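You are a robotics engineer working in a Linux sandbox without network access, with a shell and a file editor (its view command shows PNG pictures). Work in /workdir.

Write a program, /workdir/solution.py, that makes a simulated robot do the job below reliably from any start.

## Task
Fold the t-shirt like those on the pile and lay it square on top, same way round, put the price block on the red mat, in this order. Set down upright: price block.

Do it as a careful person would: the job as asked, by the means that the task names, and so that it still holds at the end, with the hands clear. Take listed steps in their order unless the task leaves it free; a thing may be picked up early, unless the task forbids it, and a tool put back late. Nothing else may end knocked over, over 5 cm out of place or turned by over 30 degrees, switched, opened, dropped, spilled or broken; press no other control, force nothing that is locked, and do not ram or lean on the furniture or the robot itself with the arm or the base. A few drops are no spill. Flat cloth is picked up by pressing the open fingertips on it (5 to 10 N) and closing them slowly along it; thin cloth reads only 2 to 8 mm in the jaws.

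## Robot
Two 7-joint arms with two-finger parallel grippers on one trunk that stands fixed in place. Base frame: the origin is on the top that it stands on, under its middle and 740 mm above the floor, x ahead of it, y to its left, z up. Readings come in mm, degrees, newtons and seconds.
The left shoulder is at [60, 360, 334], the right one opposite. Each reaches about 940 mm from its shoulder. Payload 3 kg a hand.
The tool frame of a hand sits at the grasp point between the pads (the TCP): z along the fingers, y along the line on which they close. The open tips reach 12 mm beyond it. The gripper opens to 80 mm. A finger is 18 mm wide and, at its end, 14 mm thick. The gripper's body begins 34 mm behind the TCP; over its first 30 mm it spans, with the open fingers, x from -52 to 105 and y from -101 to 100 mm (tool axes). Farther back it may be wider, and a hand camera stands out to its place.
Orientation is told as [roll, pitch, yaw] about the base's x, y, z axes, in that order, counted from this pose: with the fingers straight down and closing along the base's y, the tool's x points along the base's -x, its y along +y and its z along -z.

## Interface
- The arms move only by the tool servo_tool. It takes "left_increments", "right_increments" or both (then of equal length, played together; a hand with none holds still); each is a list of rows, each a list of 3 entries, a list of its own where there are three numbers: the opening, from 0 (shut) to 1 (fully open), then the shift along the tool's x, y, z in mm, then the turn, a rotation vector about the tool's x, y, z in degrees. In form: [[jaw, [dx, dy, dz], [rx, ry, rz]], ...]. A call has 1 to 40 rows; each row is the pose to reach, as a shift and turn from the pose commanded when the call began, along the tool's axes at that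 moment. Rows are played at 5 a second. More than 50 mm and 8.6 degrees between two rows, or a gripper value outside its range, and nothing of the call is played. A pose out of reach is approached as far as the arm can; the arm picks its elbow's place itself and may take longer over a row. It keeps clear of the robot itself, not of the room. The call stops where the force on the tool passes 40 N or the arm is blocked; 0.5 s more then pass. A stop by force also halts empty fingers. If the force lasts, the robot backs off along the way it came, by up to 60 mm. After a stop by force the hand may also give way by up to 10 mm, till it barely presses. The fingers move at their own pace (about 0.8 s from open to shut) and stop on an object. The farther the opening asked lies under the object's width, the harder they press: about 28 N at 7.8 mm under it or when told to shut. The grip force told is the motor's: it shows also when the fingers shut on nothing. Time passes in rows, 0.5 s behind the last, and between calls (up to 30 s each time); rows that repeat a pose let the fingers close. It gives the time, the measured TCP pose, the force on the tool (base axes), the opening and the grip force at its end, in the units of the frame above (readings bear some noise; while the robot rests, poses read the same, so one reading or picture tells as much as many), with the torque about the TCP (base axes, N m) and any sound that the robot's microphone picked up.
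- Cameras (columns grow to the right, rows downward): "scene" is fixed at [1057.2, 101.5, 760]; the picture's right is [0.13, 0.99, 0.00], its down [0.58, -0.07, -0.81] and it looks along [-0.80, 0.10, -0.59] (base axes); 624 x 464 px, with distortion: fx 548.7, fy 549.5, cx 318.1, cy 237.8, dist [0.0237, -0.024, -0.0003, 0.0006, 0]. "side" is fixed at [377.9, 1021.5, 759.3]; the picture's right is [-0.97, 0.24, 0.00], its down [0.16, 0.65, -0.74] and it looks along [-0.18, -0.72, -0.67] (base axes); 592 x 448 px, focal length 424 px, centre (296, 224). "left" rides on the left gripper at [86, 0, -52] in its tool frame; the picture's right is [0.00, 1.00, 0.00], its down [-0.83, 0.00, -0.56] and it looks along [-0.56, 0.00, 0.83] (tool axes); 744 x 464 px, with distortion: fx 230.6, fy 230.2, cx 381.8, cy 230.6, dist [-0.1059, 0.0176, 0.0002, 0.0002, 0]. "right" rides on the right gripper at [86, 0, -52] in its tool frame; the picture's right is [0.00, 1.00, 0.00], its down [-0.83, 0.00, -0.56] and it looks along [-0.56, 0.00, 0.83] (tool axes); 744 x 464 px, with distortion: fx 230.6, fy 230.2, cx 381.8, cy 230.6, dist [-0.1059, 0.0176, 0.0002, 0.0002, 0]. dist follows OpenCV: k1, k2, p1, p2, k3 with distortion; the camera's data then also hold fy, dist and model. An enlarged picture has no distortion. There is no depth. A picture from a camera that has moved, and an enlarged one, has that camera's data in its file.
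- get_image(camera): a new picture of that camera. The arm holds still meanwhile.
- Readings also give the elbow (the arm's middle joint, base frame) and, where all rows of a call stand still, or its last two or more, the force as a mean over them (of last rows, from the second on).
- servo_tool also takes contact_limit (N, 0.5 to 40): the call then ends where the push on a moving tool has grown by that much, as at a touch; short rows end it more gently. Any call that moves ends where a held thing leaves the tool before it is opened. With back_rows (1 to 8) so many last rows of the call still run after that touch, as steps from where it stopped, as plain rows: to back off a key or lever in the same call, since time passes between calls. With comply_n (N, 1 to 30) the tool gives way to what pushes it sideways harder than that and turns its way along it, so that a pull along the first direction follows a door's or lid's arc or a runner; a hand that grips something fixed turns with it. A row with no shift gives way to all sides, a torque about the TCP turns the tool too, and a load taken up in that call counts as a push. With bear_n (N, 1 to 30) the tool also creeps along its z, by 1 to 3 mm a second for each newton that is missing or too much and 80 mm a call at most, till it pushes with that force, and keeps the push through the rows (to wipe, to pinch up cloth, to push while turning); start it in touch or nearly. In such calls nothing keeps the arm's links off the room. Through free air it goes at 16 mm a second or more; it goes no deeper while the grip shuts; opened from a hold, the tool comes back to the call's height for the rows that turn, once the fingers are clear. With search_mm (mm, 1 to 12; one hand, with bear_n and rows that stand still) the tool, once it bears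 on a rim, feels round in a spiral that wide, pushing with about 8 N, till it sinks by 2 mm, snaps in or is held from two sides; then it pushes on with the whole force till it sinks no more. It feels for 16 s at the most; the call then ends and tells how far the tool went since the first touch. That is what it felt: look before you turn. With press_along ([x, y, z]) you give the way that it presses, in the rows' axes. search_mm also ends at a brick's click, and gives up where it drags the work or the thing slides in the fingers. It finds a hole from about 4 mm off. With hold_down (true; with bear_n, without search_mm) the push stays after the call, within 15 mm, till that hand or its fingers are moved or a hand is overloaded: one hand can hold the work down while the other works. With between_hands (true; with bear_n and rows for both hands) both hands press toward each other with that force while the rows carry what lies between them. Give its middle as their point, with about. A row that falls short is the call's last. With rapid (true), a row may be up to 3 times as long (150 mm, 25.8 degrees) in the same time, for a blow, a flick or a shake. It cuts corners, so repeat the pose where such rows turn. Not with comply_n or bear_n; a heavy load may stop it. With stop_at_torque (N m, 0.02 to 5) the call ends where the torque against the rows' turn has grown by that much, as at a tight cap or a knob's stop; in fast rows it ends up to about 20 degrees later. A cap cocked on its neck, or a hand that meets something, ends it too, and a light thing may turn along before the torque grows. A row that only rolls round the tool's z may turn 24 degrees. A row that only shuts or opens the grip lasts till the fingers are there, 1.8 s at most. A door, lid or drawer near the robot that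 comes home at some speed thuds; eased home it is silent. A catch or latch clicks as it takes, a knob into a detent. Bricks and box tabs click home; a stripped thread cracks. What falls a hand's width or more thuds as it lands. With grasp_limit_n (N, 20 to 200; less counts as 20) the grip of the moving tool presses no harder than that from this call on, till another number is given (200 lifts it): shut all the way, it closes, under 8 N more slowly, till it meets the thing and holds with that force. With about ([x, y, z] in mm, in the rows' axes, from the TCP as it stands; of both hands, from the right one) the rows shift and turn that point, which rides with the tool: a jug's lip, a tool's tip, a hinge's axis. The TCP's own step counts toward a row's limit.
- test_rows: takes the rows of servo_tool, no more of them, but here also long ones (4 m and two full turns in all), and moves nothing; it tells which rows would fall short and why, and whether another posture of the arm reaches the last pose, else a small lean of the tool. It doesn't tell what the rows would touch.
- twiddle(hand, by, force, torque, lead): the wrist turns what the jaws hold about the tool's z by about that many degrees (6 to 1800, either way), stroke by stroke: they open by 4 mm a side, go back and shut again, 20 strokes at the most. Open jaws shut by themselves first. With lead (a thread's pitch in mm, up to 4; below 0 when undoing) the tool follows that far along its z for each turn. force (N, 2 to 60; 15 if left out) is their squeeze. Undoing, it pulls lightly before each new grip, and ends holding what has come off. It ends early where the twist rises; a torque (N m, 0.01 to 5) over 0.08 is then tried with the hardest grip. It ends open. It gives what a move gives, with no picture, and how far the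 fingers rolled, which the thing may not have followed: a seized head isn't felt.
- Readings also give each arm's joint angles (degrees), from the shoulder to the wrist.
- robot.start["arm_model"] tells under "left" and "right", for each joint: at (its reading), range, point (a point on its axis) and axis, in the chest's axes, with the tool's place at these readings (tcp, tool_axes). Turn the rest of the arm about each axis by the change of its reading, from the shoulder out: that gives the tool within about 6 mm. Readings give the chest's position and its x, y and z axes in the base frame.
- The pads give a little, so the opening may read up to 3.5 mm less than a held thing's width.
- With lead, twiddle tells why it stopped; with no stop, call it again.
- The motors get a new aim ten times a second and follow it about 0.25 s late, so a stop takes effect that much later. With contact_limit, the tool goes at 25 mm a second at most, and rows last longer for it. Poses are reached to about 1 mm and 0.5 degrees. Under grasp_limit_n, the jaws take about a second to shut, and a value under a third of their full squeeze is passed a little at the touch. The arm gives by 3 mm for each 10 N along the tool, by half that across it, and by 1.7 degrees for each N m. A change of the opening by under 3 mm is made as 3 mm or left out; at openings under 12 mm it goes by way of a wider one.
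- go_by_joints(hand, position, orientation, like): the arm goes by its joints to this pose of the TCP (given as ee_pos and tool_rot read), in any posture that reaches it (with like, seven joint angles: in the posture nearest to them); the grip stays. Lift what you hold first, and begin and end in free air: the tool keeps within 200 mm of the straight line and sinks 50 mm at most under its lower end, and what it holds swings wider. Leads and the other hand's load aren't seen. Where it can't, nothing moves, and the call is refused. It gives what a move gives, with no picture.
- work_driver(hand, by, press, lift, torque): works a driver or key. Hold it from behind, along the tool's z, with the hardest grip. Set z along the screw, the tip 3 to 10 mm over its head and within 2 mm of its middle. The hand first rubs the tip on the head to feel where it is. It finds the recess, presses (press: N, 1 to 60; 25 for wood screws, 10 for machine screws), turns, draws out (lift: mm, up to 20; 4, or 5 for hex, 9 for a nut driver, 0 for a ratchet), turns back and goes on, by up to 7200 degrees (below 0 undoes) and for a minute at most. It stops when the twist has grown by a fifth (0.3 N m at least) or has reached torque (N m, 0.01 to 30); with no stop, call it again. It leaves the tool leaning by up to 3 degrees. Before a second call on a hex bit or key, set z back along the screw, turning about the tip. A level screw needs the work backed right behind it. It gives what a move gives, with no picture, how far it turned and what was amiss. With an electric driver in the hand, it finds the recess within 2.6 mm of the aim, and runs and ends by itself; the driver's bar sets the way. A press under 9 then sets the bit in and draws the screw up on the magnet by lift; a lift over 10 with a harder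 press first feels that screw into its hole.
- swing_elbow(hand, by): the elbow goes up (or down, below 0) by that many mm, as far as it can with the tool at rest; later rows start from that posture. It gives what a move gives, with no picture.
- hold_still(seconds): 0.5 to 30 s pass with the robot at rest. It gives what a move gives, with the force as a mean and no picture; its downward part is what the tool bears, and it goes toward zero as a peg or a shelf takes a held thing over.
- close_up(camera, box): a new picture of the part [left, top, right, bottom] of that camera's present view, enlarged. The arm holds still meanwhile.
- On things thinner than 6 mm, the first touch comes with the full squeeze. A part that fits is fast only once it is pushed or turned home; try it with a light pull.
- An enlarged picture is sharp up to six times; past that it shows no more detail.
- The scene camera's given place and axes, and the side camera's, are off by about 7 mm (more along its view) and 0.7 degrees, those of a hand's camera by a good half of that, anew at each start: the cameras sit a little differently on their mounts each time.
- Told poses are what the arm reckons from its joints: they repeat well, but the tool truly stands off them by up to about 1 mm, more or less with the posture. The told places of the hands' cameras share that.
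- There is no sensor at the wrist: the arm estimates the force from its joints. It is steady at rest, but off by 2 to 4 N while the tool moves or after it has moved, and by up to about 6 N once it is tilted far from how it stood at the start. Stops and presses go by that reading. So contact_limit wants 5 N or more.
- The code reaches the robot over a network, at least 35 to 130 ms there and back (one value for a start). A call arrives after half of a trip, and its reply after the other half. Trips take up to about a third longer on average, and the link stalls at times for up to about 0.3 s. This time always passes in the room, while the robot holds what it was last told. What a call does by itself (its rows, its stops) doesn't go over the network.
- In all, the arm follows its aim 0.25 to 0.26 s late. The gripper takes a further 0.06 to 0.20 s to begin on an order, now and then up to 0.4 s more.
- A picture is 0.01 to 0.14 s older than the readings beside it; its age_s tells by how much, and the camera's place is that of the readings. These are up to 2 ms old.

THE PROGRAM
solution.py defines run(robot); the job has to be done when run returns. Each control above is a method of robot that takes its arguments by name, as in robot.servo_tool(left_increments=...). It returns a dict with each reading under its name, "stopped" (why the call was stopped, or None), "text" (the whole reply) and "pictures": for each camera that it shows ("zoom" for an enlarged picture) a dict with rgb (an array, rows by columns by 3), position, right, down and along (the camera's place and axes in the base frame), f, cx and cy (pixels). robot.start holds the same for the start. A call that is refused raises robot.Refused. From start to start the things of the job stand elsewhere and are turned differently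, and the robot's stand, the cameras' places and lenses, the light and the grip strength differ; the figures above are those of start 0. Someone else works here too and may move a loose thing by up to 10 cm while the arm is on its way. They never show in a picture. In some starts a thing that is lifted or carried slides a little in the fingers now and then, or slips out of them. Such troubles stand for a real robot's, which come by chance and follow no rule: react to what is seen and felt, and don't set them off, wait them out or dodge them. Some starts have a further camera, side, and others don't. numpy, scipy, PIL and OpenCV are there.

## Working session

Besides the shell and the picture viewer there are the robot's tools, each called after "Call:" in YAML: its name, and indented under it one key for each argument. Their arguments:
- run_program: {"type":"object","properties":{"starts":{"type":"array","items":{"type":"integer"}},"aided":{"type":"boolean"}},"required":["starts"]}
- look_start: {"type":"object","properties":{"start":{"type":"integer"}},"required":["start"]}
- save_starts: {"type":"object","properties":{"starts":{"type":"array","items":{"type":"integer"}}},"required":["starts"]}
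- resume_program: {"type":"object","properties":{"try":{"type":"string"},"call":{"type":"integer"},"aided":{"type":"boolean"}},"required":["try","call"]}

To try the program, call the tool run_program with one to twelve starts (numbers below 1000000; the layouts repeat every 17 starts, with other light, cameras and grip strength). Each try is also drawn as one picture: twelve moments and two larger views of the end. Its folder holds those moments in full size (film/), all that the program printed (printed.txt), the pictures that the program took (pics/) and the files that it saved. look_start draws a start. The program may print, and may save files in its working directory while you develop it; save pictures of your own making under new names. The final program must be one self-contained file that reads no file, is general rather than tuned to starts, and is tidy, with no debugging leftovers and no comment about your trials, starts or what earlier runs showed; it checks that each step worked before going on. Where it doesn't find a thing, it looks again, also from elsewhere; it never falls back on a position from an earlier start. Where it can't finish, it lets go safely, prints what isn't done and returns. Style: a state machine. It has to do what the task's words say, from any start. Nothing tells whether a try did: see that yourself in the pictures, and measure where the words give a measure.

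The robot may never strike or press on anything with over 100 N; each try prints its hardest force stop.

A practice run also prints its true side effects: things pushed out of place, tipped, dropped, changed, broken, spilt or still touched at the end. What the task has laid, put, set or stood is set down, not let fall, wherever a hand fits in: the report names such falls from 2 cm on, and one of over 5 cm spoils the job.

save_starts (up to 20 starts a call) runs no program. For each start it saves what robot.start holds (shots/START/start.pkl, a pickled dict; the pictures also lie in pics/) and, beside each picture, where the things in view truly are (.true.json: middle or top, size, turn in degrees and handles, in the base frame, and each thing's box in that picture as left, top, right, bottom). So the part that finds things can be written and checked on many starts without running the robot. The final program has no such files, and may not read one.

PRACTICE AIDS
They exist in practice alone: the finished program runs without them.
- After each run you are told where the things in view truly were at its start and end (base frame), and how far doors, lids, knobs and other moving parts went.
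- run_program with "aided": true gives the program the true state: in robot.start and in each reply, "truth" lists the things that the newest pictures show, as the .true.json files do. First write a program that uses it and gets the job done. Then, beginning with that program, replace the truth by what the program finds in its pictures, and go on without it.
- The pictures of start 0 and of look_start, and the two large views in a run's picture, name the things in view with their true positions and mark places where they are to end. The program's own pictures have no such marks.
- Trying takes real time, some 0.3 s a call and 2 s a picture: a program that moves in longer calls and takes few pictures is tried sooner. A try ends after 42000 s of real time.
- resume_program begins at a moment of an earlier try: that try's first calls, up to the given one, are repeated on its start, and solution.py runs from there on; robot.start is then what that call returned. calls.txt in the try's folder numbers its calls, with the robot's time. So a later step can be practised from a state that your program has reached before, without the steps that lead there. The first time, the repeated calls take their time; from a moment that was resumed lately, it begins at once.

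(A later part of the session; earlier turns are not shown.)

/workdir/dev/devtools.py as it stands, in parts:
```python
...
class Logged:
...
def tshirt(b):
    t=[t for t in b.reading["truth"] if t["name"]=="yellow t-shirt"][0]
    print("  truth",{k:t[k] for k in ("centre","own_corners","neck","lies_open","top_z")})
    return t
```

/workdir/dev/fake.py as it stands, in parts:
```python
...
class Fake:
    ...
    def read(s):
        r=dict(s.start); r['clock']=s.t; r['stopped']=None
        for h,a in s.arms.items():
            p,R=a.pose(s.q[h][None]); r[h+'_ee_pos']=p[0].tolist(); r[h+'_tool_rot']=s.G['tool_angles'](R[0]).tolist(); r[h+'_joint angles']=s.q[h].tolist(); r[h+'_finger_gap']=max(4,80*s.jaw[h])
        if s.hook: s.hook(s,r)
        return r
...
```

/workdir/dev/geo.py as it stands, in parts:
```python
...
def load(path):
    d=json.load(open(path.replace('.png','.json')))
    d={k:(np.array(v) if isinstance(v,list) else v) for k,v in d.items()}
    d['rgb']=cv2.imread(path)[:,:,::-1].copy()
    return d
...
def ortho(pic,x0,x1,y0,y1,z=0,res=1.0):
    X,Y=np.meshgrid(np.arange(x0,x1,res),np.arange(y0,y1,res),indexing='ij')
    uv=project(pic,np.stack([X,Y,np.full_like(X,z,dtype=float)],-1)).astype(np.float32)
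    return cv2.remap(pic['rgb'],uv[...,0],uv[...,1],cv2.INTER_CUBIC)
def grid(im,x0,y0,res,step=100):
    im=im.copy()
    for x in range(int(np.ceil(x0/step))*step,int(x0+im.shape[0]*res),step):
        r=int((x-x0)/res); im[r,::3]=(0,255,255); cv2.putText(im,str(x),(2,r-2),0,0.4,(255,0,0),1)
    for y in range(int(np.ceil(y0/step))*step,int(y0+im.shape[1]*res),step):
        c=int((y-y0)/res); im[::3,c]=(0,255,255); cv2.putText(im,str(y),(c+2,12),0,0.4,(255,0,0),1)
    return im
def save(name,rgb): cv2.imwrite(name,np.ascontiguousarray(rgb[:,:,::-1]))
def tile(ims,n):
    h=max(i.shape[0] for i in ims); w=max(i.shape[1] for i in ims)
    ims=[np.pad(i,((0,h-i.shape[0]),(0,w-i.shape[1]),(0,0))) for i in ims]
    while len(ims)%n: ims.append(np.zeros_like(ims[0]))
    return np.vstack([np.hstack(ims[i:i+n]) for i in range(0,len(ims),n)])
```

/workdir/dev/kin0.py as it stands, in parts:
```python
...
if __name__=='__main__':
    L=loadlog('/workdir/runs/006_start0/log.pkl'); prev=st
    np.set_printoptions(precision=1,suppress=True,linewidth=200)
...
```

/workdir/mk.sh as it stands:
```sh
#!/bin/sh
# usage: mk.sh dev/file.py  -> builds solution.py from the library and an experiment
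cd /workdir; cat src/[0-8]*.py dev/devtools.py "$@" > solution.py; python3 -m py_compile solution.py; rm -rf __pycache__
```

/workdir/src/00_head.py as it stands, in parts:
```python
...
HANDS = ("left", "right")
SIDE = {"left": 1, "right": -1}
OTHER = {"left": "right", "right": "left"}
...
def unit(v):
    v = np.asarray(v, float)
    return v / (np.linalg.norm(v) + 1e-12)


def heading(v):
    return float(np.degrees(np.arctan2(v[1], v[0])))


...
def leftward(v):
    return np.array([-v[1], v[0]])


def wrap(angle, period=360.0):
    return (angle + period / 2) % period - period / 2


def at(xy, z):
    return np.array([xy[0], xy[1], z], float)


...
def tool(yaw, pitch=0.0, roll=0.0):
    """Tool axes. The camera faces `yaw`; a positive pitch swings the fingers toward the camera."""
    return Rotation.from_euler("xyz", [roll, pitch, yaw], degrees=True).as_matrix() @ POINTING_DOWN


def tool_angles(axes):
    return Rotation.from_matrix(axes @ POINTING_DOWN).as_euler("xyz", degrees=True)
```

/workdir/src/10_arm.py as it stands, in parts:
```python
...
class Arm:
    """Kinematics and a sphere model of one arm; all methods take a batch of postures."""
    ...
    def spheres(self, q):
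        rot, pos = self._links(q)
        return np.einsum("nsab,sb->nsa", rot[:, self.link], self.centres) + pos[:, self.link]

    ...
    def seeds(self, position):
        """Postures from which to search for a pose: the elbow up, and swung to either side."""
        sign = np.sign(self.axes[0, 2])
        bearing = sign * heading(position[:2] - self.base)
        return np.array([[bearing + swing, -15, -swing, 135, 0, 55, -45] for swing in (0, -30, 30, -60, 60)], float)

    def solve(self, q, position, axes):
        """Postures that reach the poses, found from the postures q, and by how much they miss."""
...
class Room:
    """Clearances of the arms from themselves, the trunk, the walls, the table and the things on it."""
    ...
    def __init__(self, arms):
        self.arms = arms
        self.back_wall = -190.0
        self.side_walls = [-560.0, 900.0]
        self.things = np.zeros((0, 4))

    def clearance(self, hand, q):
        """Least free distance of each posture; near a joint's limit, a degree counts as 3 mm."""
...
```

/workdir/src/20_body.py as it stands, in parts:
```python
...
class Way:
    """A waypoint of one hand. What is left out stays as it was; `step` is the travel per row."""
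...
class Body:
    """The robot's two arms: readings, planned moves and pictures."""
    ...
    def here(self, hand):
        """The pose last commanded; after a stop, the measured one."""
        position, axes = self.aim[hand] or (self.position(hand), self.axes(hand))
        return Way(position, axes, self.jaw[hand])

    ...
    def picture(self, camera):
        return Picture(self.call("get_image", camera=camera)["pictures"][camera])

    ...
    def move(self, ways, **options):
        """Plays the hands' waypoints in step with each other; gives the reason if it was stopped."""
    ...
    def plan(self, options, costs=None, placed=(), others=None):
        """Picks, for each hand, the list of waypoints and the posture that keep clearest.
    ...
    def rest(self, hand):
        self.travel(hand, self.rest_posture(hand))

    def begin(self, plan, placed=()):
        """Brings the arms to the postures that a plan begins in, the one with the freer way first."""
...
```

View /tmp/s.png

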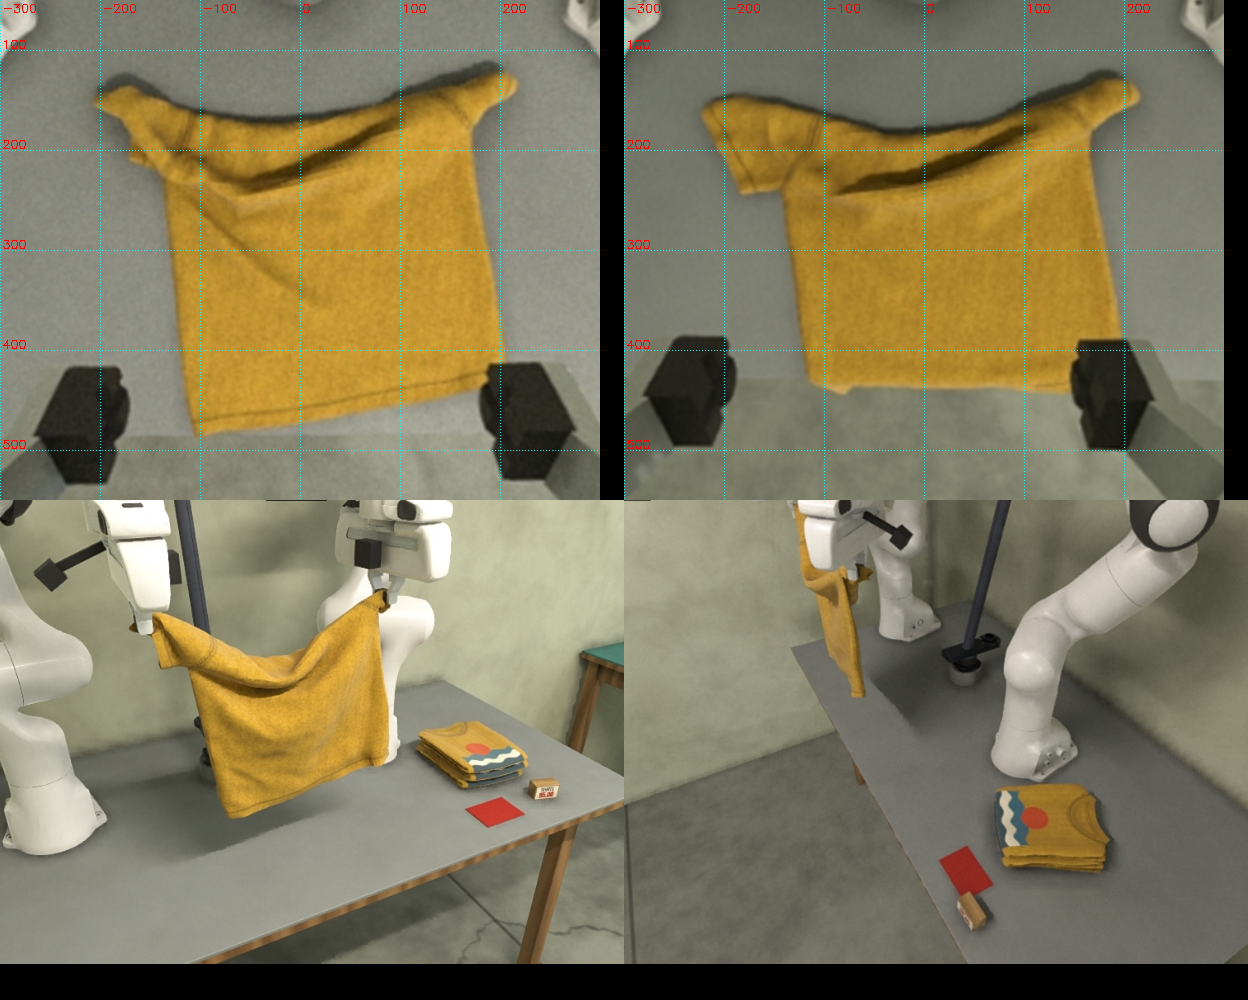

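```bash
cd /workdir && cat dev/fake.py && python3 - <<'E'
import json,glob
t=json.load(open(glob.glob('shots/8/pics/*scene.true.json')[0]))
print(json.dumps(t)[:2500])
E
```

```text
"""Kinematic stand-in for the robot, to catch crashes and clearance trouble offline."""
import pickle, json, sys, os, numpy as np
class Refused(Exception): pass
class Fake:
    Refused=Refused
    def __init__(s,G,n,truth=None):
        s.G=G; s.start=pickle.load(open(f'/workdir/shots/{n}/start.pkl','rb'))
        s.start['truth']=json.load(open(f'/workdir/shots/{n}/pics/000_scene.true.json'))['things']
        s.arms={h:G['Arm'](s.start['arm_model'][h],np.array(s.start['chest position']),s.start['chest axes']) for h in G['HANDS']}
        s.room=G['Room'](s.arms); s.q={h:np.array(s.start[h+'_joint angles']) for h in s.arms}; s.jaw={h:1.0 for h in s.arms}; s.t=0; s.hook=truth
    def read(s):
        r=dict(s.start); r['clock']=s.t; r['stopped']=None
        for h,a in s.arms.items():
            p,R=a.pose(s.q[h][None]); r[h+'_ee_pos']=p[0].tolist(); r[h+'_tool_rot']=s.G['tool_angles'](R[0]).tolist(); r[h+'_joint angles']=s.q[h].tolist(); r[h+'_finger_gap']=max(4,80*s.jaw[h])
        if s.hook: s.hook(s,r)
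        return r
    def check(s,qs):
        n=max(len(v) for v in qs.values()); full={h:qs.get(h,np.tile(s.q[h],(n,1))) for h in s.arms}
        c={h:s.room.clearance(h,qs[h]).min() for h in qs}; c['between']=s.room.between(full).min()
        if min(c.values())<10: print('     !! clearance',{k:round(v) for k,v in c.items()})
        for h in qs: s.q[h]=qs[h][-1]
    def servo_tool(s,**kw):
        Rot=s.G['Rotation']; qs={}
        for h,a in s.arms.items():
            rows=kw.get(h+'_increments')
            if not rows: continue
            p,R=a.pose(s.q[h][None]); P=np.array([p[0]+R[0]@r[1] for r in rows]); A=np.array([R[0]@Rot.from_rotvec(r[2],degrees=True).as_matrix() for r in rows])
            q,m=a.follow(s.q[h][None],P[None],A[None]); qs[h]=q[0]; s.jaw[h]=rows[-1][0]; n=len(rows)
            if m[0]>4: print('     !! miss',h,m[0])
        s.check(qs); s.t+=0.2*n+0.5; return s.read()
    def go_by_joints(s,hand,position,orientation,like):
        s.check({hand:np.linspace(s.q[hand],like,20)}); s.t+=3; return s.read()
    def get_image(s,camera): return s.read()
    def close_up(s,camera,box): r=s.read(); r['pictures']={'zoom':s.start['pictures'][camera]}; return r
    def hold_still(s,seconds): s.t+=seconds; return s.read()
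if __name__=='__main__':
    G={}; exec(open('/workdir/solution.py').read(),G); os.chdir('/tmp')
    def hook(s,r):
        held=[h for h in s.arms if s.jaw[h]==0 and r[h+'_ee_pos'][2]>300]
        if held:
            p=np.array(r[held[0]+'_ee_pos']); sd=G['SIDE'][held[0]]
            t=dict(r['truth'][0]); t['own_corners']=[(p+[0,-70*sd,-d]).tolist() for d in (290,430,420,0)]; r['truth']=[t]
    G['run'](Fake(G,int(sys.argv[1]),hook))
{"time_s": 0.0, "things": [{"name": "yellow t-shirt", "centre": [254.0, -52.0, 26.0], "corners": [[369.0, -75.0, 5.0], [314.0, 30.0, 23.0], [145.0, 27.0, 7.0], [233.0, -165.0, 8.0]], "top_z": 73.0, "own_corners": [[236.0, -47.0, 1.0], [276.0, -101.0, 1.0], [302.0, -134.0, 5.0], [180.0, 14.0, 1.0]], "lies_open": 0.24, "neck": [268.0, -166.0, 1.0], "box": [175, 295, 289, 383]}, {"name": "price block", "centre": [396.0, 600.0, 18.0], "size": [56.0, 28.0, 36.0], "yaw": 73.0, "tilt": 0, "foot_top_z": [0.0, 36.0], "box": [527, 277, 560, 300]}, {"name": "red mat", "top": [397.0, 465.0, 3.0], "size": [100.0, 70.0], "yaw": 90.0}, {"name": "folded yellow t-shirt", "centre": [212.0, 546.0, 52.0], "size": [189.0, 229.0, 21.0], "yaw": 87.0, "tilt": 0, "foot_top_z": [42.0, 62.0], "box": [449, 220, 527, 273]}, {"name": "folded yellow t-shirt", "centre": [208.0, 555.0, 31.0], "size": [189.0, 229.0, 21.0], "yaw": 88.0, "tilt": 0, "foot_top_z": [18.0, 43.0], "box": [451, 260, 528, 282]}, {"name": "folded yellow t-shirt", "centre": [203.0, 551.0, 10.0], "size": [189.0, 229.0, 21.0], "yaw": 85.0, "tilt": 0, "foot_top_z": [-2.0, 22.0], "box": [449, 267, 523, 288]}]}
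```

```bash
cd /workdir && cat > dev/x.py <<'E'
def topview(b,hand="left",xy=(270,0),z=440):
    b.rest(OTHER[hand])
    p=b.plan({hand:[[Way(at(np.array(xy)+[42,0],z),tool(0,34),1.0)]]}); b.begin(p)
    if b.jaw[hand]<1: b.move({hand:[Way(jaw=1.0)]})
    b.picture(hand); return tshirt(b)
def handle(b,grips,paths,jaw=0.45,z0=24,pitches=(0,-20,20,-35),bear=7,pics=(),release=True,ends=None):
    """grips: hand->(xy,closing heading); paths: hand->[(pos,spin,step)]"""
    opts,costs={},{}
    for h,(xy,cl) in grips.items():
        opts[h],costs[h]=[],[]
        for yaw in (cl-90,cl+90):
            for p0 in pitches:
                for p1 in (ends or pitches):
                    n=len(paths[h]); R=tool(yaw,p0)
                    w=[Way(at(xy,z0+60),R,jaw),Way(at(xy,z0-8))]
                    for i,(pos,spin,step) in enumerate(paths[h]):
                        w.append(Way(pos,tool(yaw+spin,p0+(p1-p0)*(i+1)/n),step=step))
                    opts[h].append(w); costs[h].append(0.4*abs(p0)+0.2*abs(p1))
    p=b.plan(opts,costs); print("plan",round(p.clearance),{h:[np.round(tool_angles(w[k].axes)).tolist() for k in (0,-1)] for h,w in p.ways.items()})
    b.begin(p)
    b.move({h:[Way(at(g[0],z0+20),jaw=jaw),Way(at(g[0],z0),step=20)] for h,g in grips.items()})
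    b.move({h:[Way(rows=6)] for h in grips},bear_n=bear)
    b.move({h:[Way(jaw=jaw*0.5),Way(jaw=0),Way(jaw=0)] for h in grips},bear_n=bear)
    cuts=[0]+list(pics)+[n]
    for a,c in zip(cuts,cuts[1:]):
        if c>a:
            b.move({h:w[2+a:2+c] for h,w in p.ways.items()}); b.picture("scene"); tshirt(b)
            if "side" in b.robot.start["pictures"]: b.picture("side")
    if release: b.move({h:[Way(jaw=0.5,rows=3),Way(b.here(h).position+[0,0,110])] for h in grips})
    return p
E
cat > dev/e6.py <<'E'
def run(robot):
    robot=Logged(robot); b=Body(robot); b.room.back_wall=-215
    t=tshirt(b); c=np.array(t["own_corners"])[:2,:2]; c=c[np.argsort(-c[:,1])]
    u=unit(c[0]-c[1]); n=leftward(u)
    if n@(np.array(t["centre"][:2])-c[0])<0: n=-n
    g={"left":(c[0]-24*u+14*n,heading(u)),"right":(c[1]+24*u+14*n,heading(u))}
    w=(np.linalg.norm(c[0]-c[1])-48-2*18)/2+3; sp=wrap(90-heading(u)); print(w,sp)
    paths={h:[([370,s*w+30,170],sp/2,45),([260,s*w,330],sp,45),([150,s*w,520],sp,45),([110,s*w,480],sp,30),([130,s*w,420],sp,20),([500,s*w,25],sp,35)] for h,s in SIDE.items()}
    handle(b,g,paths,pics=(3,4,5))
    topview(b)
E
./mk.sh dev/x.py dev/e6.py; sed -i 's/^    G\[.run.\](Fake.*/    f=Fake(G,int(sys.argv[1]),hook)\n    if len(sys.argv)>2: f.start["truth"][0].update(eval(sys.argv[2]))\n    G["run"](f)/; s/def get_image(s,camera): return s.read()/def get_image(s,camera): r=s.read(); r["pictures"]=s.start["pictures"]; return r/' dev/fake.py; python3 dev/fake.py 8 "{'centre': [258.0, 19.0, 9.0], 'own_corners': [[425.0, 206.0, 3.0], [477.0, -105.0, 10.0], [141.0, -199.0, 12.0], [141.0, 171.0, 16.0]]}" | grep -v truth | cut -c1-220
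```

```text
118.65865025427561 -9.492194874512279
plan -14 {'left': [[0.0, 0.0, 9.0], [0.0, 0.0, 0.0]], 'right': [[0.0, 20.0, -171.0], [0.0, -35.0, 180.0]]}
  #1 go_by t=3.0 (+3.0, real 0) L [415, 180, 84] [0, 0, 9] F[0, 0, 0] gap 80.0/0.1 
  #2 go_by t=6.0 (+3.0, real 0) R [459, -84, 84] [0, 20, -171] F[0, 0, 0] gap 80.0/0.0 
  #3 servo t=6.9 (+0.9, real 0) L [415, 180, 24] [0, 0, 9] F[0, 0, 0] gap 36.0/0.1 R [459, -84, 24] [0, 20, -171] F[0, 0, 0] gap 36.0/0.0 
  #4 servo t=8.6 (+1.7, real 0) L [415, 180, 24] [0, 0, 9] F[0, 0, 0] gap 36.0/0.1 R [459, -84, 24] [0, 20, -171] F[0, 0, 0] gap 36.0/0.0 
  #5 servo t=9.7 (+1.1, real 0) L [415, 180, 24] [0, 0, 9] F[0, 0, 0] gap 4/0.1 R [459, -84, 24] [0, 20, -171] F[0, 0, 0] gap 4/0.0 
     !! clearance {'left': -9, 'right': -20, 'between': 25}
  #6 servo t=13.0 (+3.3, real 0) L [150, 119, 520] [0, 0, 0] F[0, 0, 0] gap 4/0.1 R [150, -119, 520] [0, -8, 180] F[0, 0, 0] gap 4/0.0 
     !! clearance {'left': -26, 'right': -21, 'between': 26}
  #9 servo t=13.9 (+0.9, real 0) L [110, 119, 480] [0, 0, 0] F[0, 0, 0] gap 4/0.1 R [110, -119, 480] [0, -17, 180] F[0, 0, 0] gap 4/0.0 
     !! clearance {'left': -29, 'right': -18, 'between': 28}
  #12 servo t=15.2 (+1.3, real 0) L [130, 119, 420] [0, 0, 0] F[0, 0, 0] gap 4/0.1 R [130, -119, 420] [0, -26, 180] F[0, 0, 0] gap 4/0.0 
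     !! clearance {'left': -26, 'right': -4, 'between': 30}
  #15 servo t=18.9 (+3.7, real 0) L [500, 119, 25] [0, 0, 0] F[0, 0, 0] gap 4/0.1 R [500, -119, 25] [0, -35, 180] F[0, 0, 0] gap 4/0.0 
     !! clearance {'left': 110, 'right': -4, 'between': 33}
  #18 servo t=20.6 (+1.7, real 0) L [500, 119, 135] [0, 0, 0] F[0, 0, 0] gap 40.0/0.1 R [500, -119, 135] [0, -35, -180] F[0, 0, 0] gap 40.0/0.0 
  #19 go_by t=23.6 (+3.0, real 0) R [460, -360, 360] [0, 0, 0] F[0, 0, 0] gap 40.0/0.0 
  #20 go_by t=26.6 (+3.0, real 0) L [312, 0, 440] [0, 34, 0] F[0, 0, 0] gap 40.0/0.1 
  #21 servo t=27.3 (+0.7, real 0) L [312, 0, 440] [0, 34, 0] F[0, 0, 0] gap 80.0/0.1 
```

```bash
cd /workdir && cat > dev/lib.py <<'E'
import glob,pickle,json,sys,os
exec("".join(open(f).read() for f in sorted(glob.glob('/workdir/src/[0-8]*.py'))))
def arms_of(n=8):
    s=pickle.load(open(f'/workdir/shots/{n}/start.pkl','rb'))
    return {h:Arm(s['arm_model'][h],np.array(s['chest position']),s['chest axes']) for h in HANDS}
def why(room,hand,q):
    self=room; arm=room.arms[hand]; q=np.atleast_2d(q)
    centres, radii = arm.spheres(q), arm.radii
    moving, wrist = arm.link >= 2, arm.link >= 5
    c, r = centres[:, moving], radii[moving]
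    fixed = np.vstack([self.TRUNK, self.things])
    foot = arm.link <= 1
    own = np.linalg.norm(centres[:, wrist, None] - centres[:, None, foot], axis=3)
    return {k:int(v.min()) for k,v in dict(trunk=(np.linalg.norm(c[:, :, None] - fixed[:, :3], axis=3) - r[:, None] - fixed[:, 3]),back=(c[:, :, 0] - r) - self.back_wall,
      side=(c[:, :, 1] - r) - self.side_walls[0],table=3 * (centres[:, :-1, 2] - radii[:-1])[:, moving[:-1]],joint=3 * np.minimum(q - arm.low, arm.high - q),own=own - radii[wrist, None] - radii[foot]).items()}
E
cd dev; python3 - <<'E'
from lib import *
A=arms_of(); R=Room(A); R.back_wall=-215
print(A['left'].low,A['left'].high)
for h in HANDS:
  s=SIDE[h]
  for pos in ([110,119*s,480],[130,119*s,420],[500,119*s,25]):
    for yaw,p in ((0,0),(0,20),(0,40),(180,0),(180,-30)):
        a=A[h]; q=a.seeds(np.array(pos,float)); q,m=a.solve(q,np.array(pos,float),tool(yaw,p)); c=R.clearance(h,q)-np.where(m>3,100,0); i=c.argmax()
        print(h,pos,yaw,p,np.round(q[i]),why(R,h,q[i]))
E
```

```text
[-164.  -99. -164.    6. -164.  -33. -209.] [164.  99. 164. 174. 164. 179. 119.]
left [110, 119, 480] 0 0 [ 78. -57.  -0. 142.  -0.  94.  78.] {'trunk': 139, 'back': 123, 'side': 572, 'table': 980, 'joint': 94, 'own': 176}
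left [110, 119, 480] 0 20 [ 77. -53.  -9. 141.  12.  98.  73.] {'trunk': 161, 'back': 136, 'side': 572, 'table': 996, 'joint': 99, 'own': 174}
left [110, 119, 480] 0 40 [ 77. -49. -18. 141.  24. 103.  69.] {'trunk': 190, 'back': 153, 'side': 572, 'table': 1016, 'joint': 99, 'own': 168}
left [110, 119, 480] 180 0 [115. -62. -19. 142. -17.  99. -77.] {'trunk': 174, 'back': 247, 'side': 572, 'table': 953, 'joint': 97, 'own': 155}
left [110, 119, 480] 180 -30 [  77.  -51.  -13.  141.   18.  100. -109.] {'trunk': 203, 'back': 144, 'side': 572, 'table': 1006, 'joint': 99, 'own': 171}
left [130, 119, 420] 0 0 [ 96. -61. -15. 152. -13.  88.  90.] {'trunk': 143, 'back': 215, 'side': 572, 'table': 959, 'joint': 66, 'own': 121}
left [130, 119, 420] 0 20 [ 72. -53.  -9. 149.  11.  91.  67.] {'trunk': 167, 'back': 120, 'side': 572, 'table': 997, 'joint': 73, 'own': 138}
left [130, 119, 420] 0 40 [ 72. -46. -18. 147.  22.  98.  60.] {'trunk': 196, 'back': 143, 'side': 572, 'table': 1027, 'joint': 79, 'own': 136}
left [130, 119, 420] 180 0 [109. -64. -22. 151. -20.  91. -82.] {'trunk': 180, 'back': 239, 'side': 572, 'table': 941, 'joint': 68, 'own': 113}
left [130, 119, 420] 180 -30 [  71.  -50.  -13.  148.   17.   94. -117.] {'trunk': 210, 'back': 130, 'side': 572, 'table': 1012, 'joint': 77, 'own': 138}
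left [500, 119, 25] 0 0 [-11.  35.  34. 131. -47.  26.  62.] {'trunk': 338, 'back': 269, 'side': 572, 'table': 171, 'joint': 127, 'own': 224}
left [500, 119, 25] 0 20 [-21.  46.  46. 120. -33.  50.  47.] {'trunk': 356, 'back': 281, 'side': 572, 'table': 128, 'joint': 157, 'own': 256}
left [500, 119, 25] 0 40 [ 61.  53. -42. 102.  45.  85.  -5.] {'trunk': 234, 'back': 250, 'side': 570, 'table': 67, 'joint': 136, 'own': 311}
left [500, 119, 25] 180 0 [ -11.   35.   34.  132.  -47.   26. -118.] {'trunk': 338, 'back': 269, 'side': 572, 'table': 171, 'joint': 127, 'own': 224}
left [500, 119, 25] 180 -30 [  65.   48.  -42.  111.   45.   71. -185.] {'trunk': 225, 'back': 242, 'side': 570, 'table': 23, 'joint': 71, 'own': 286}
right [110, -119, 480] 0 0 [ 42. -62.  19. 141.  17.  99.  54.] {'trunk': 139, 'back': -19, 'side': -30, 'table': 953, 'joint': 97, 'own': 160}
right [110, -119, 480] 0 20 [ 41. -54.  12. 139.  26. 107.  52.] {'trunk': 161, 'back': 12, 'side': -13, 'table': 994, 'joint': 104, 'own': 165}
right [110, -119, 480] 0 40 [ 39. -46.   7. 138.  34. 115.  50.] {'trunk': 190, 'back': 45, 'side': 6, 'table': 1030, 'joint': 106, 'own': 164}
right [110, -119, 480] 180 0 [  42.  -62.   19.  141.   17.   99. -126.] {'trunk': 160, 'back': -19, 'side': -30, 'table': 953, 'joint': 97, 'own': 160}
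right [110, -119, 480] 180 -30 [  40.  -50.    9.  139.   30.  111. -129.] {'trunk': 203, 'back': 28, 'side': -4, 'table': 1013, 'joint': 106, 'own': 165}
right [130, -119, 420] 0 0 [ 39. -64.  22. 151.  20.  91.  49.] {'trunk': 143, 'back': -33, 'side': -23, 'table': 942, 'joint': 68, 'own': 121}
right [130, -119, 420] 0 20 [ 37. -54.  15. 148.  26. 100.  45.] {'trunk': 167, 'back': 0, 'side': 0, 'table': 992, 'joint': 79, 'own': 128}
right [130, -119, 420] 0 40 [ 34. -44.  10. 145.  33. 109.  42.] {'trunk': 196, 'back': 42, 'side': 26, 'table': 1037, 'joint': 86, 'own': 131}
right [130, -119, 420] 180 0 [  39.  -64.   22.  151.   20.   91. -131.] {'trunk': 158, 'back': -33, 'side': -23, 'table': 942, 'joint': 68, 'own': 121}
right [130, -119, 420] 180 -30 [  35.  -49.   12.  146.   30.  104. -136.] {'trunk': 210, 'back': 20, 'side': 12, 'table': 1015, 'joint': 83, 'own': 130}
right [500, -119, 25] 0 0 [ 68.  35. -34. 131.  47.  26.  -4.] {'trunk': 216, 'back': 230, 'side': 190, 'table': 171, 'joint': 127, 'own': 225}
right [500, -119, 25] 0 20 [ 68.  43. -42. 119.  46.  57.  -5.] {'trunk': 221, 'back': 235, 'side': 201, 'table': 128, 'joint': 166, 'own': 262}
right [500, -119, 25] 0 40 [ 61.  53. -42. 102.  45.  85.  -5.] {'trunk': 234, 'back': 250, 'side': 209, 'table': 67, 'joint': 136, 'own': 312}
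right [500, -119, 25] 180 0 [   1.   31.   23.  133.  -34.   21. -127.] {'trunk': 324, 'back': 264, 'side': 133, 'table': 171, 'joint': 122, 'own': 227}
right [500, -119, 25] 180 -30 [  65.   48.  -42.  111.   45.   71. -185.] {'trunk': 225, 'back': 241, 'side': 206, 'table': 23, 'joint': 71, 'own': 286}
```

```bash
cd /workdir/dev; python3 - <<'E'
from geo import *
import os
ims=[]
for n in (0,2,5,8,9,12):
    for cam in ('scene','right'):
        p=load(f'/workdir/shots/{n}/pics/000_{cam}.png'); im=cv2.resize(p['rgb'],None,fx=0.7,fy=0.7).copy(); cv2.putText(im,f'{n} {cam}',(5,18),0,0.55,(255,0,255),2); ims.append(im)
save('/tmp/s.png',tile(ims,4))
E
```

```text
(no output)
```

View /tmp/s.png

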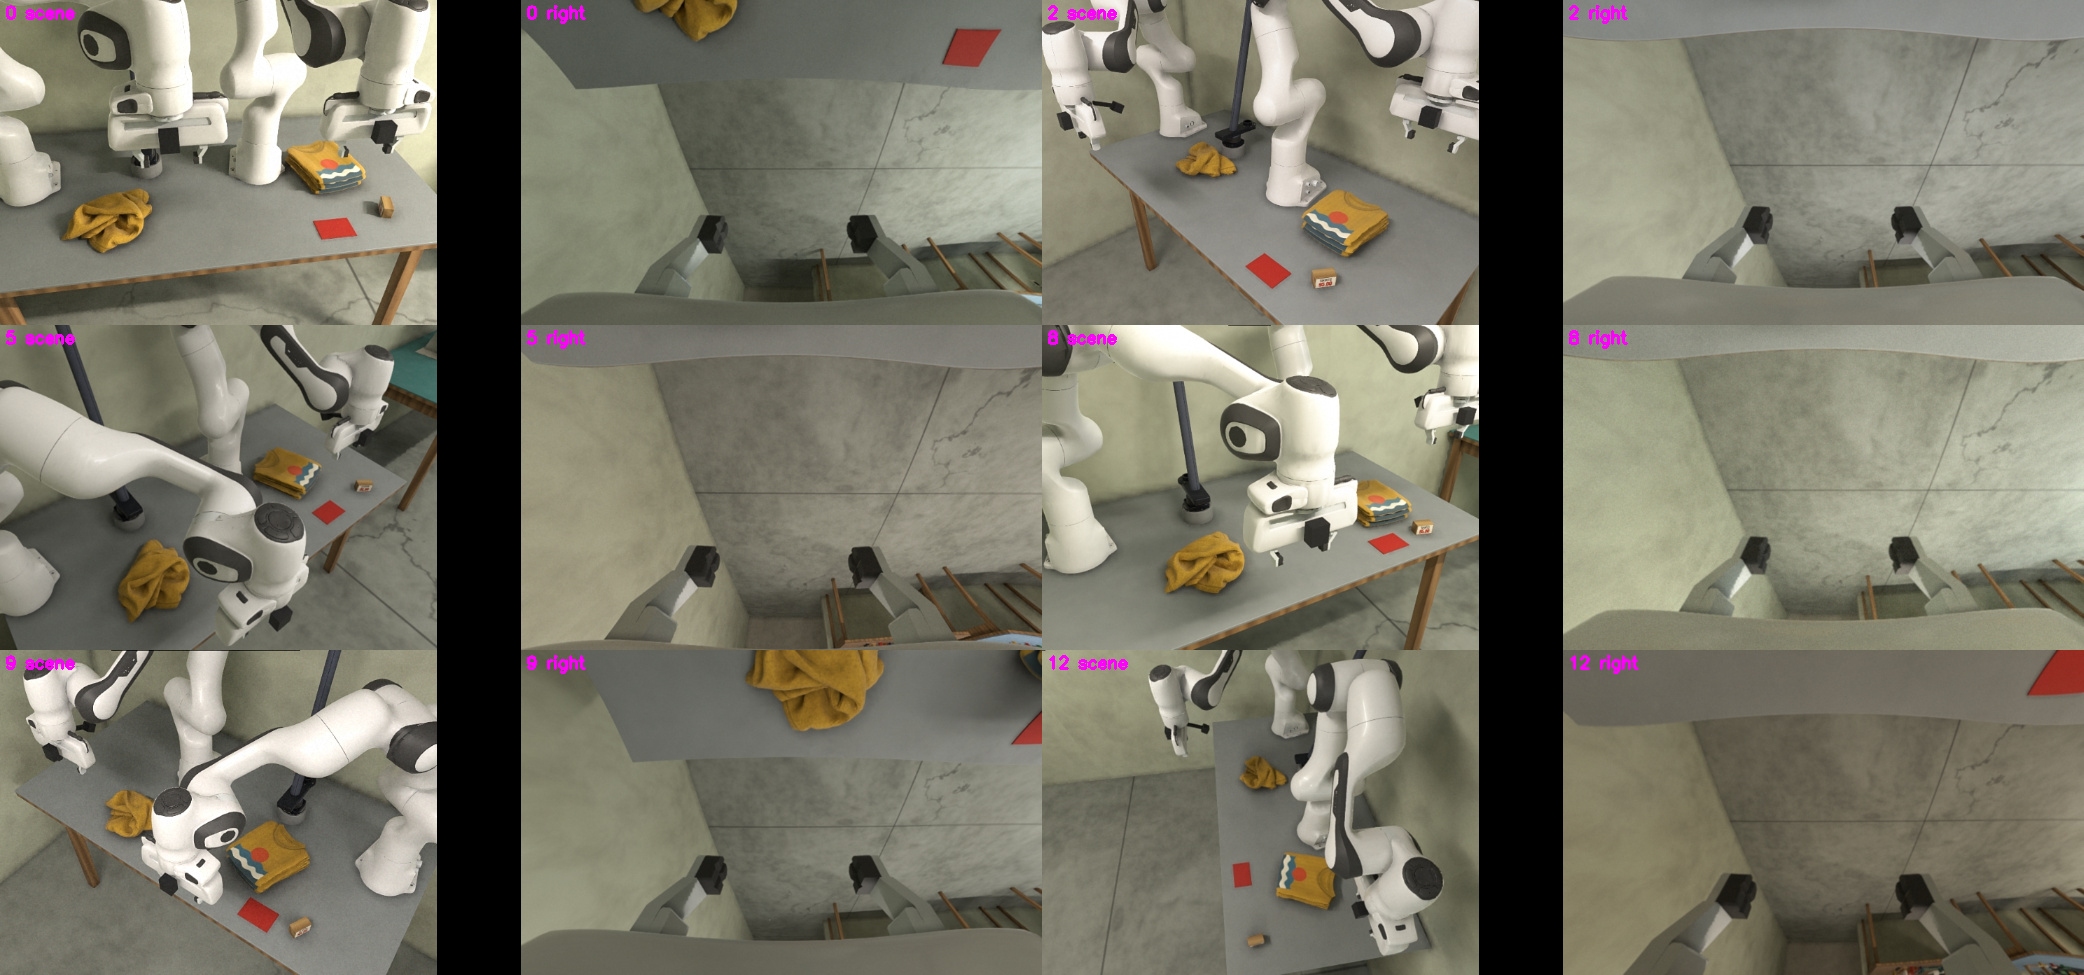

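```bash
cd /workdir/dev; python3 - <<'E'
from geo import *
for n in list(range(17))+[17,34,26,43]:
    p=load(f'/workdir/shots/{n}/pics/000_right.png')
    o=cv2.GaussianBlur(ortho(p,800,1200,-1200,-300,-740,3).astype(np.float32),(0,0),1.5)
    ok=(o.sum(2)>30)
    prof=np.median(o[...,1]-o[...,2],0); lum=np.median(o.sum(2),0)
    d=-np.gradient(cv2.GaussianBlur(prof[None],(0,0),2)[0]); wall=-1200+3*(d[10:-10].argmax()+10)
    e=[]
    for cam in ('right','left'):
        p=load(f'/workdir/shots/{n}/pics/000_{cam}.png'); y=p['position'][1]
        o=cv2.GaussianBlur(ortho(p,380,540,y-100,y+100,0,1).astype(np.float32),(0,0),1)
        g=np.abs(np.gradient(np.median(o,1),axis=0)).sum(1); g[np.median(o.sum(2),1)<60]=0
        g=g*(cv2.erode((np.median(o.sum(2),1)>60).astype(np.uint8)[:,None],np.ones((13,1)))[:,0])
        e.append((380+int(g.argmax()),round(float(g.max()),1)))
    print(n,'wall',wall,'edge',e)
E
```

```text
0 wall -837 edge [(436, 7.4), (383, 30.9)]
1 wall -774 edge [(431, 16.5), (432, 5.0)]
2 wall -774 edge [(431, 25.9), (425, 18.0)]
3 wall -765 edge [(435, 4.0), (427, 6.3)]
4 wall -825 edge [(430, 30.4), (427, 3.0)]
5 wall -783 edge [(482, 27.2), (428, 17.4)]
6 wall -789 edge [(434, 22.5), (382, 20.2)]
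7 wall -819 edge [(478, 13.5), (434, 33.4)]
8 wall -882 edge [(485, 30.6), (487, 14.3)]
9 wall -351 edge [(478, 11.0), (481, 21.7)]
10 wall -771 edge [(485, 7.6), (479, 4.3)]
11 wall -765 edge [(495, 1.7), (422, 5.6)]
12 wall -837 edge [(480, 14.7), (476, 5.6)]
13 wall -822 edge [(481, 8.8), (434, 12.0)]
14 wall -774 edge [(436, 14.9), (429, 11.6)]
15 wall -774 edge [(426, 22.7), (432, 4.3)]
16 wall -864 edge [(487, 15.3), (471, 4.5)]
17 wall -828 edge [(428, 27.4), (483, 17.9)]
34 wall -813 edge [(440, 14.0), (433, 6.2)]
26 wall -342 edge [(479, 9.0), (483, 10.1)]
43 wall -906 edge [(413, 15.2), (479, 8.5)]
```

```bash
cd /workdir && sed -i 's/self.side_walls = \[-560.0, 900.0\]/self.side_walls = [-730.0, 1100.0]/; s/self.back_wall = -190.0/self.back_wall = -200.0/' src/10_arm.py && sed -i 's/; b.room.back_wall=-215//' dev/e6.py && ./mk.sh dev/x.py dev/e6.py && python3 dev/fake.py 8 "{'centre': [258.0, 19.0, 9.0], 'own_corners': [[425.0, 206.0, 3.0], [477.0, -105.0, 10.0], [141.0, -199.0, 12.0], [141.0, 171.0, 16.0]]}" | grep -v truth | cut -c1-220
```

```text
118.65865025427561 -9.492194874512279
plan 25 {'left': [[0.0, 0.0, 9.0], [0.0, 0.0, 0.0]], 'right': [[0.0, 0.0, 9.0], [0.0, 0.0, 0.0]]}
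  #1 go_by t=3.0 (+3.0, real 0) L [415, 180, 84] [0, 0, 9] F[0, 0, 0] gap 80.0/0.1 
  #2 go_by t=6.0 (+3.0, real 0) R [459, -84, 84] [0, 0, 9] F[0, 0, 0] gap 80.0/0.0 
  #3 servo t=6.9 (+0.9, real 0) L [415, 180, 24] [0, 0, 9] F[0, 0, 0] gap 36.0/0.1 R [459, -84, 24] [0, 0, 9] F[0, 0, 0] gap 36.0/0.0 
  #4 servo t=8.6 (+1.7, real 0) L [415, 180, 24] [0, 0, 9] F[0, 0, 0] gap 36.0/0.1 R [459, -84, 24] [0, 0, 9] F[0, 0, 0] gap 36.0/0.0 
  #5 servo t=9.7 (+1.1, real 0) L [415, 180, 24] [0, 0, 9] F[0, 0, 0] gap 4/0.1 R [459, -84, 24] [0, 0, 9] F[0, 0, 0] gap 4/0.0 
  #6 servo t=13.0 (+3.3, real 0) L [150, 119, 520] [0, 0, 0] F[0, 0, 0] gap 4/0.1 R [150, -119, 520] [0, 0, 0] F[0, 0, 0] gap 4/0.0 
  #9 servo t=13.9 (+0.9, real 0) L [110, 119, 480] [0, 0, 0] F[0, 0, 0] gap 4/0.1 R [110, -119, 480] [0, 0, 0] F[0, 0, 0] gap 4/0.0 
  #12 servo t=15.2 (+1.3, real 0) L [130, 119, 420] [0, 0, 0] F[0, 0, 0] gap 4/0.1 R [130, -119, 420] [0, 0, 0] F[0, 0, 0] gap 4/0.0 
  #15 servo t=18.9 (+3.7, real 0) L [500, 119, 25] [0, 0, 0] F[0, 0, 0] gap 4/0.1 R [500, -119, 25] [0, 0, 0] F[0, 0, 0] gap 4/0.0 
  #18 servo t=20.6 (+1.7, real 0) L [500, 119, 135] [0, 0, 0] F[0, 0, 0] gap 40.0/0.1 R [500, -119, 135] [0, 0, 0] F[0, 0, 0] gap 40.0/0.0 
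  #19 go_by t=23.6 (+3.0, real 0) R [460, -360, 360] [0, 0, 0] F[0, 0, 0] gap 40.0/0.0 
  #20 go_by t=26.6 (+3.0, real 0) L [312, 0, 440] [0, 34, 0] F[0, 0, 0] gap 40.0/0.1 
  #21 servo t=27.3 (+0.7, real 0) L [312, 0, 440] [0, 34, 0] F[0, 0, 0] gap 80.0/0.1 
```

```bash
cd /workdir && cat > dev/e6.py <<'E'
def run(robot):
    robot=Logged(robot); b=Body(robot)
    t=tshirt(b); c=np.array(t["own_corners"])[:2,:2]; c=c[np.argsort(-c[:,1])]
    u=unit(c[0]-c[1]); n=leftward(u)
    if n@(np.array(t["centre"][:2])-c[0])<0: n=-n
    g={"left":(c[0]-22*u+24*n,heading(n)),"right":(c[1]+22*u+24*n,heading(n))}
    w=(np.linalg.norm(c[0]-c[1])-44)/2; sp=wrap(90-heading(u)); print(w,sp)
    paths={h:[([370,s*w+30,170],sp/2,45),([260,s*w,330],sp,45),([150,s*w,520],sp,45),([110,s*w,480],sp,30),([130,s*w,420],sp,20),([490,s*w,25],sp,35)] for h,s in SIDE.items()}
    handle(b,g,paths,pics=(3,4,5),jaw=0.4)
    topview(b)
E
./mk.sh dev/x.py dev/e6.py && python3 dev/fake.py 8 "{'centre': [258.0, 19.0, 9.0], 'own_corners': [[425.0, 206.0, 3.0], [477.0, -105.0, 10.0], [141.0, -199.0, 12.0], [141.0, 171.0, 16.0]]}" | grep -e plan -e '!!' -e Err| cut -c1-220
```

```text
plan 27 {'left': [[0.0, 0.0, -81.0], [0.0, 0.0, -90.0]], 'right': [[0.0, 0.0, 99.0], [0.0, 20.0, 90.0]]}
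```

Call:
resume_program:
  try: "007_start8"
  call: 31
  aided: true

```text
start 8: the program ran to its end; ended at 88 s after 18 calls; force stops 1, the hardest at 63 N; side effects: none; picture: runs/008_start8/film.png
truly, at the start (base frame, mm): yellow t-shirt middle [254.0, -52.0, 26.0], its own corners (two of the hem, then the upper outer ends) [[236.0, -47.0, 1.0], [276.0, -101.0, 1.0], [302.0, -134.0, 5.0], [180.0, 14.0, 1.0]], the middle of its top edge [268.0, -166.0, 1.0], 24% lying open; price block middle [396.0, 600.0, 18.0], turned 73.0 degrees; red mat top [397.0, 465.0, 3.0], turned 90.0 degrees; folded yellow t-shirt middle [212.0, 546.0, 52.0], turned 87.0 degrees; folded yellow t-shirt middle [208.0, 555.0, 31.0], turned 88.0 degrees; folded yellow t-shirt middle [203.0, 551.0, 10.0], turned 85.0 degrees
truly, at the end (base frame, mm): yellow t-shirt middle [300.0, -15.0, 3.0], its own corners (two of the hem, then the upper outer ends) [[495.0, 153.0, -32.0], [498.0, -161.0, -40.0], [221.0, -183.0, 1.0], [202.0, 172.0, 1.0]], the middle of its top edge [113.0, -26.0, 8.0], 84% lying open; price block middle [396.0, 600.0, 18.0], turned 73.0 degrees; red mat top [397.0, 465.0, 3.0], turned 90.0 degrees
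[-1, 1, 0] gap 48.1/0.1 
  #3 servo t=64.9 (+1.5, real 6) L [405, 181, 24] [0, 0, -80] F[0, -1, 2] gap 31.9/0.1 R [449, -87, 24] [0, 0, 100] F[0, 1, 1] gap 32.2/0.0 
  #4 servo t=66.7 (+1.8, real 13) L [405, 180, 15] [0, 0, -80] F[-2, 1, 5] gap 31.9/0.0 R [450, -87, 15] [0, 0, 100] F[-2, 0, 5] gap 32.2/0.1 
  #5 servo t=68.9 (+2.2, real 20) L [405, 180, 15] [0, 0, -80] F[0, 1, 6] gap 2.9/33.1 R [450, -88, 15] [0, 0, 99] F[0, 1, 7] gap 2.3/28.6 
  #6 servo t=72.3 (+3.4, real 30) L [153, 138, 518] [0, 0, -90] F[0, 1, 0] gap 2.9/32.3 R [149, -134, 517] [0, 10, 90] F[0, 0, 0] gap 2.3/29.5 
  truth {'centre': [130.0, -11.0, 313.0], 'own_corners': [[159.0, 160.0, 496.0], [165.0, -146.0, 511.0], [138.0, -185.0, 185.0], [152.0, 178.0, 184.0]], 'neck': [93.0, -22.0, 120.0], 'lies_open': 0.18, 'top_z': 518.0}
  #8 servo t=73.4 (+1.1, real 7) L [112, 137, 480] [0, 0, -90] F[0, 0, 1] gap 2.9/33.4 R [109, -134, 478] [0, 14, 90] F[-1, 1, 0] gap 2.3/29.0 
  truth {'centre': [93.0, -11.0, 274.0], 'own_corners': [[119.0, 160.0, 458.0], [125.0, -146.0, 472.0], [103.0, -193.0, 147.0], [98.0, 184.0, 148.0]], 'neck': [74.0, -23.0, 79.0], 'lies_open': 0.17, 'top_z': 480.0}
  #10 servo t=74.9 (+1.5, real 10) L [132, 137, 419] [0, 0, -90] F[0, 0, 2] gap 2.9/32.8 R [129, -134, 418] [0, 17, 90] F[-2, 0, 0] gap 2.3/28.9 
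  truth {'centre': [125.0, -13.0, 214.0], 'own_corners': [[139.0, 160.0, 397.0], [145.0, -147.0, 413.0], [145.0, -189.0, 89.0], [153.0, 178.0, 87.0]], 'neck': [114.0, -27.0, 18.0], 'lies_open': 0.12, 'top_z': 421.0}
  #12 servo t=78.8 (+3.9, real 38) L [490, 136, 22] [0, 0, -90] F[1, 2, 1] gap 2.9/33.4 R [490, -136, 22] [0, 20, 90] F[-2, 1, 0] gap 2.3/29.3 
  truth {'centre': [301.0, -14.0, 6.0], 'own_corners': [[497.0, 159.0, 0.0], [505.0, -148.0, 18.0], [221.0, -183.0, 1.0], [202.0, 172.0, 1.0]], 'neck': [113.0, -25.0, 8.0], 'lies_open': 0.85, 'top_z': 29.0}
  #14 servo t=81.1 (+2.3, real 17) L [490, 137, 132] [0, 0, -90] F[1, 0, 1] gap 40.0/0.0 R [489, -136, 133] [0, 20, 90] F[0, 0, 0] gap 40.3/0.2 
  #15 go_by t=83.5 (+2.4, real 9) R [459, -360, 360] [0, 0, 0] F[0, 2, 1] gap 40.3/0.1 
  #16 go_by t=86.9 (+3.4, real 2) L [312, 0, 440] [0, 34, 0] F[0, -1, 0] gap 40.0/0.1 
  #17 servo t=88.1 (+1.2, real 1) L [312, 0, 440] [0, 34, 0] F[0, -1, 0] gap 80.0/0.1 
  truth {'centre': [300.0, -15.0, 3.0], 'own_corners': [[495.0, 153.0, -32.0], [498.0, -161.0, -40.0], [221.0, -183.0, 1.0], [202.0, 172.0, 1.0]], 'neck': [113.0, -26.0, 8.0], 'lies_open': 0.84, 'top_z': 29.0}
```

```bash
cd /workdir/dev && ls ../runs/008_start8/pics && cat > view.py <<'E'
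"""view.py RUN idx... : tiles pictures; a suffix o makes a top view of the table"""
import sys,glob
from geo import *
ims=[]; n=3; sc=0.75; box=(0,540,-290,290); z=0; res=1.2
for a in sys.argv[1:]:
    if '=' in a: exec(a); continue
    if not a[0].isdigit() or '_start' in a: d=sorted(glob.glob('/workdir/runs/'+a.lstrip('r')+'*'))[-1]; continue
    o=a.endswith('o'); k=a.rstrip('o')
    for f in sorted(glob.glob(d+'/pics/%03d_*.png'%int(k))):
        p=load(f)
        im=grid(ortho(p,*box,z,res),box[0],box[2],res) if o else cv2.resize(p['rgb'],None,fx=sc,fy=sc,interpolation=cv2.INTER_AREA).copy()
        cv2.putText(im,d.split('/')[-1][4:]+' '+f.split('/')[-1][:-4],(5,im.shape[0]-8),0,0.5,(255,0,255),2); ims.append(im)
save('/tmp/s.png',tile(ims,min(n,len(ims))))
E
```

```text
050_scene.json
050_scene.png
052_scene.json
052_scene.png
054_scene.json
054_scene.png
056_scene.json
056_scene.png
062_left.json
062_left.png
```

```bash
cd /workdir/dev && python3 view.py r008 50 54 56 62o n=2 sc=1 res=1
```

```text
(no output)
```

View /tmp/s.png

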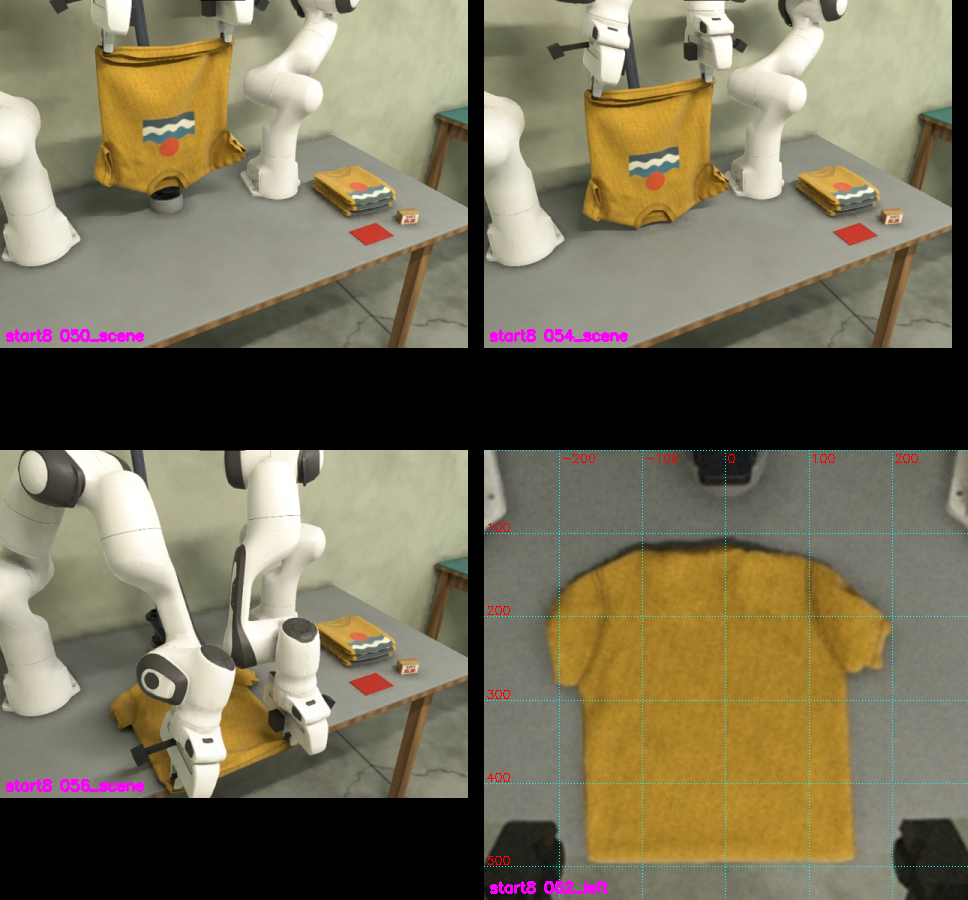

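```bash
cd /workdir && tail -3 runs/008_start8/calls.txt && sed -i 's/pitches=(0,-20,20,-35)/pitches=(0,20,-20,35)/' dev/x.py && cat > dev/e7.py <<'E'
def side(b,s,mid,pts):
    own="left" if s>0 else "right"
    g={OTHER[own]:(np.array(pts[0]),90),own:(np.array(pts[1]),90)}
    line=mid+s*90
    paths={}
    for h,(xy,_) in g.items():
        r=abs(xy[1]-line)
        paths[h]=[([xy[0],line+s*r*np.cos(a),18+0.85*r*np.sin(a)+(8 if k==5 else 0)],0,20) for k,a in enumerate(np.radians([30,60,90,120,150,180]))]
    handle(b,g,paths,jaw=0.4,pics=(3,),pitches=(0,15),ends=(0,15))
def run(robot):
    robot=Logged(robot); b=Body(robot)
    side(b,1,-9,[(215,150),(455,130)])
    topview(b)
    side(b,-1,-14,[(225,-183),(455,-145)])
    topview(b)
E
./mk.sh dev/x.py dev/e7.py && python3 dev/fake.py 8 | grep -e plan -e '!!' -e Err| cut -c1-220
```

```text
47 86.9 s go_by_joints
48 88.1 s servo_tool
49 88.2 s get_image
plan 35 {'right': [[0.0, 0.0, 0.0], [0.0, 0.0, 0.0]], 'left': [[0.0, 0.0, 0.0], [0.0, 0.0, 0.0]]}
     !! clearance {'right': 55, 'between': -4}
plan 35 {'left': [[0.0, 0.0, 0.0], [0.0, 0.0, 0.0]], 'right': [[0.0, 0.0, 0.0], [0.0, 0.0, 0.0]]}
```

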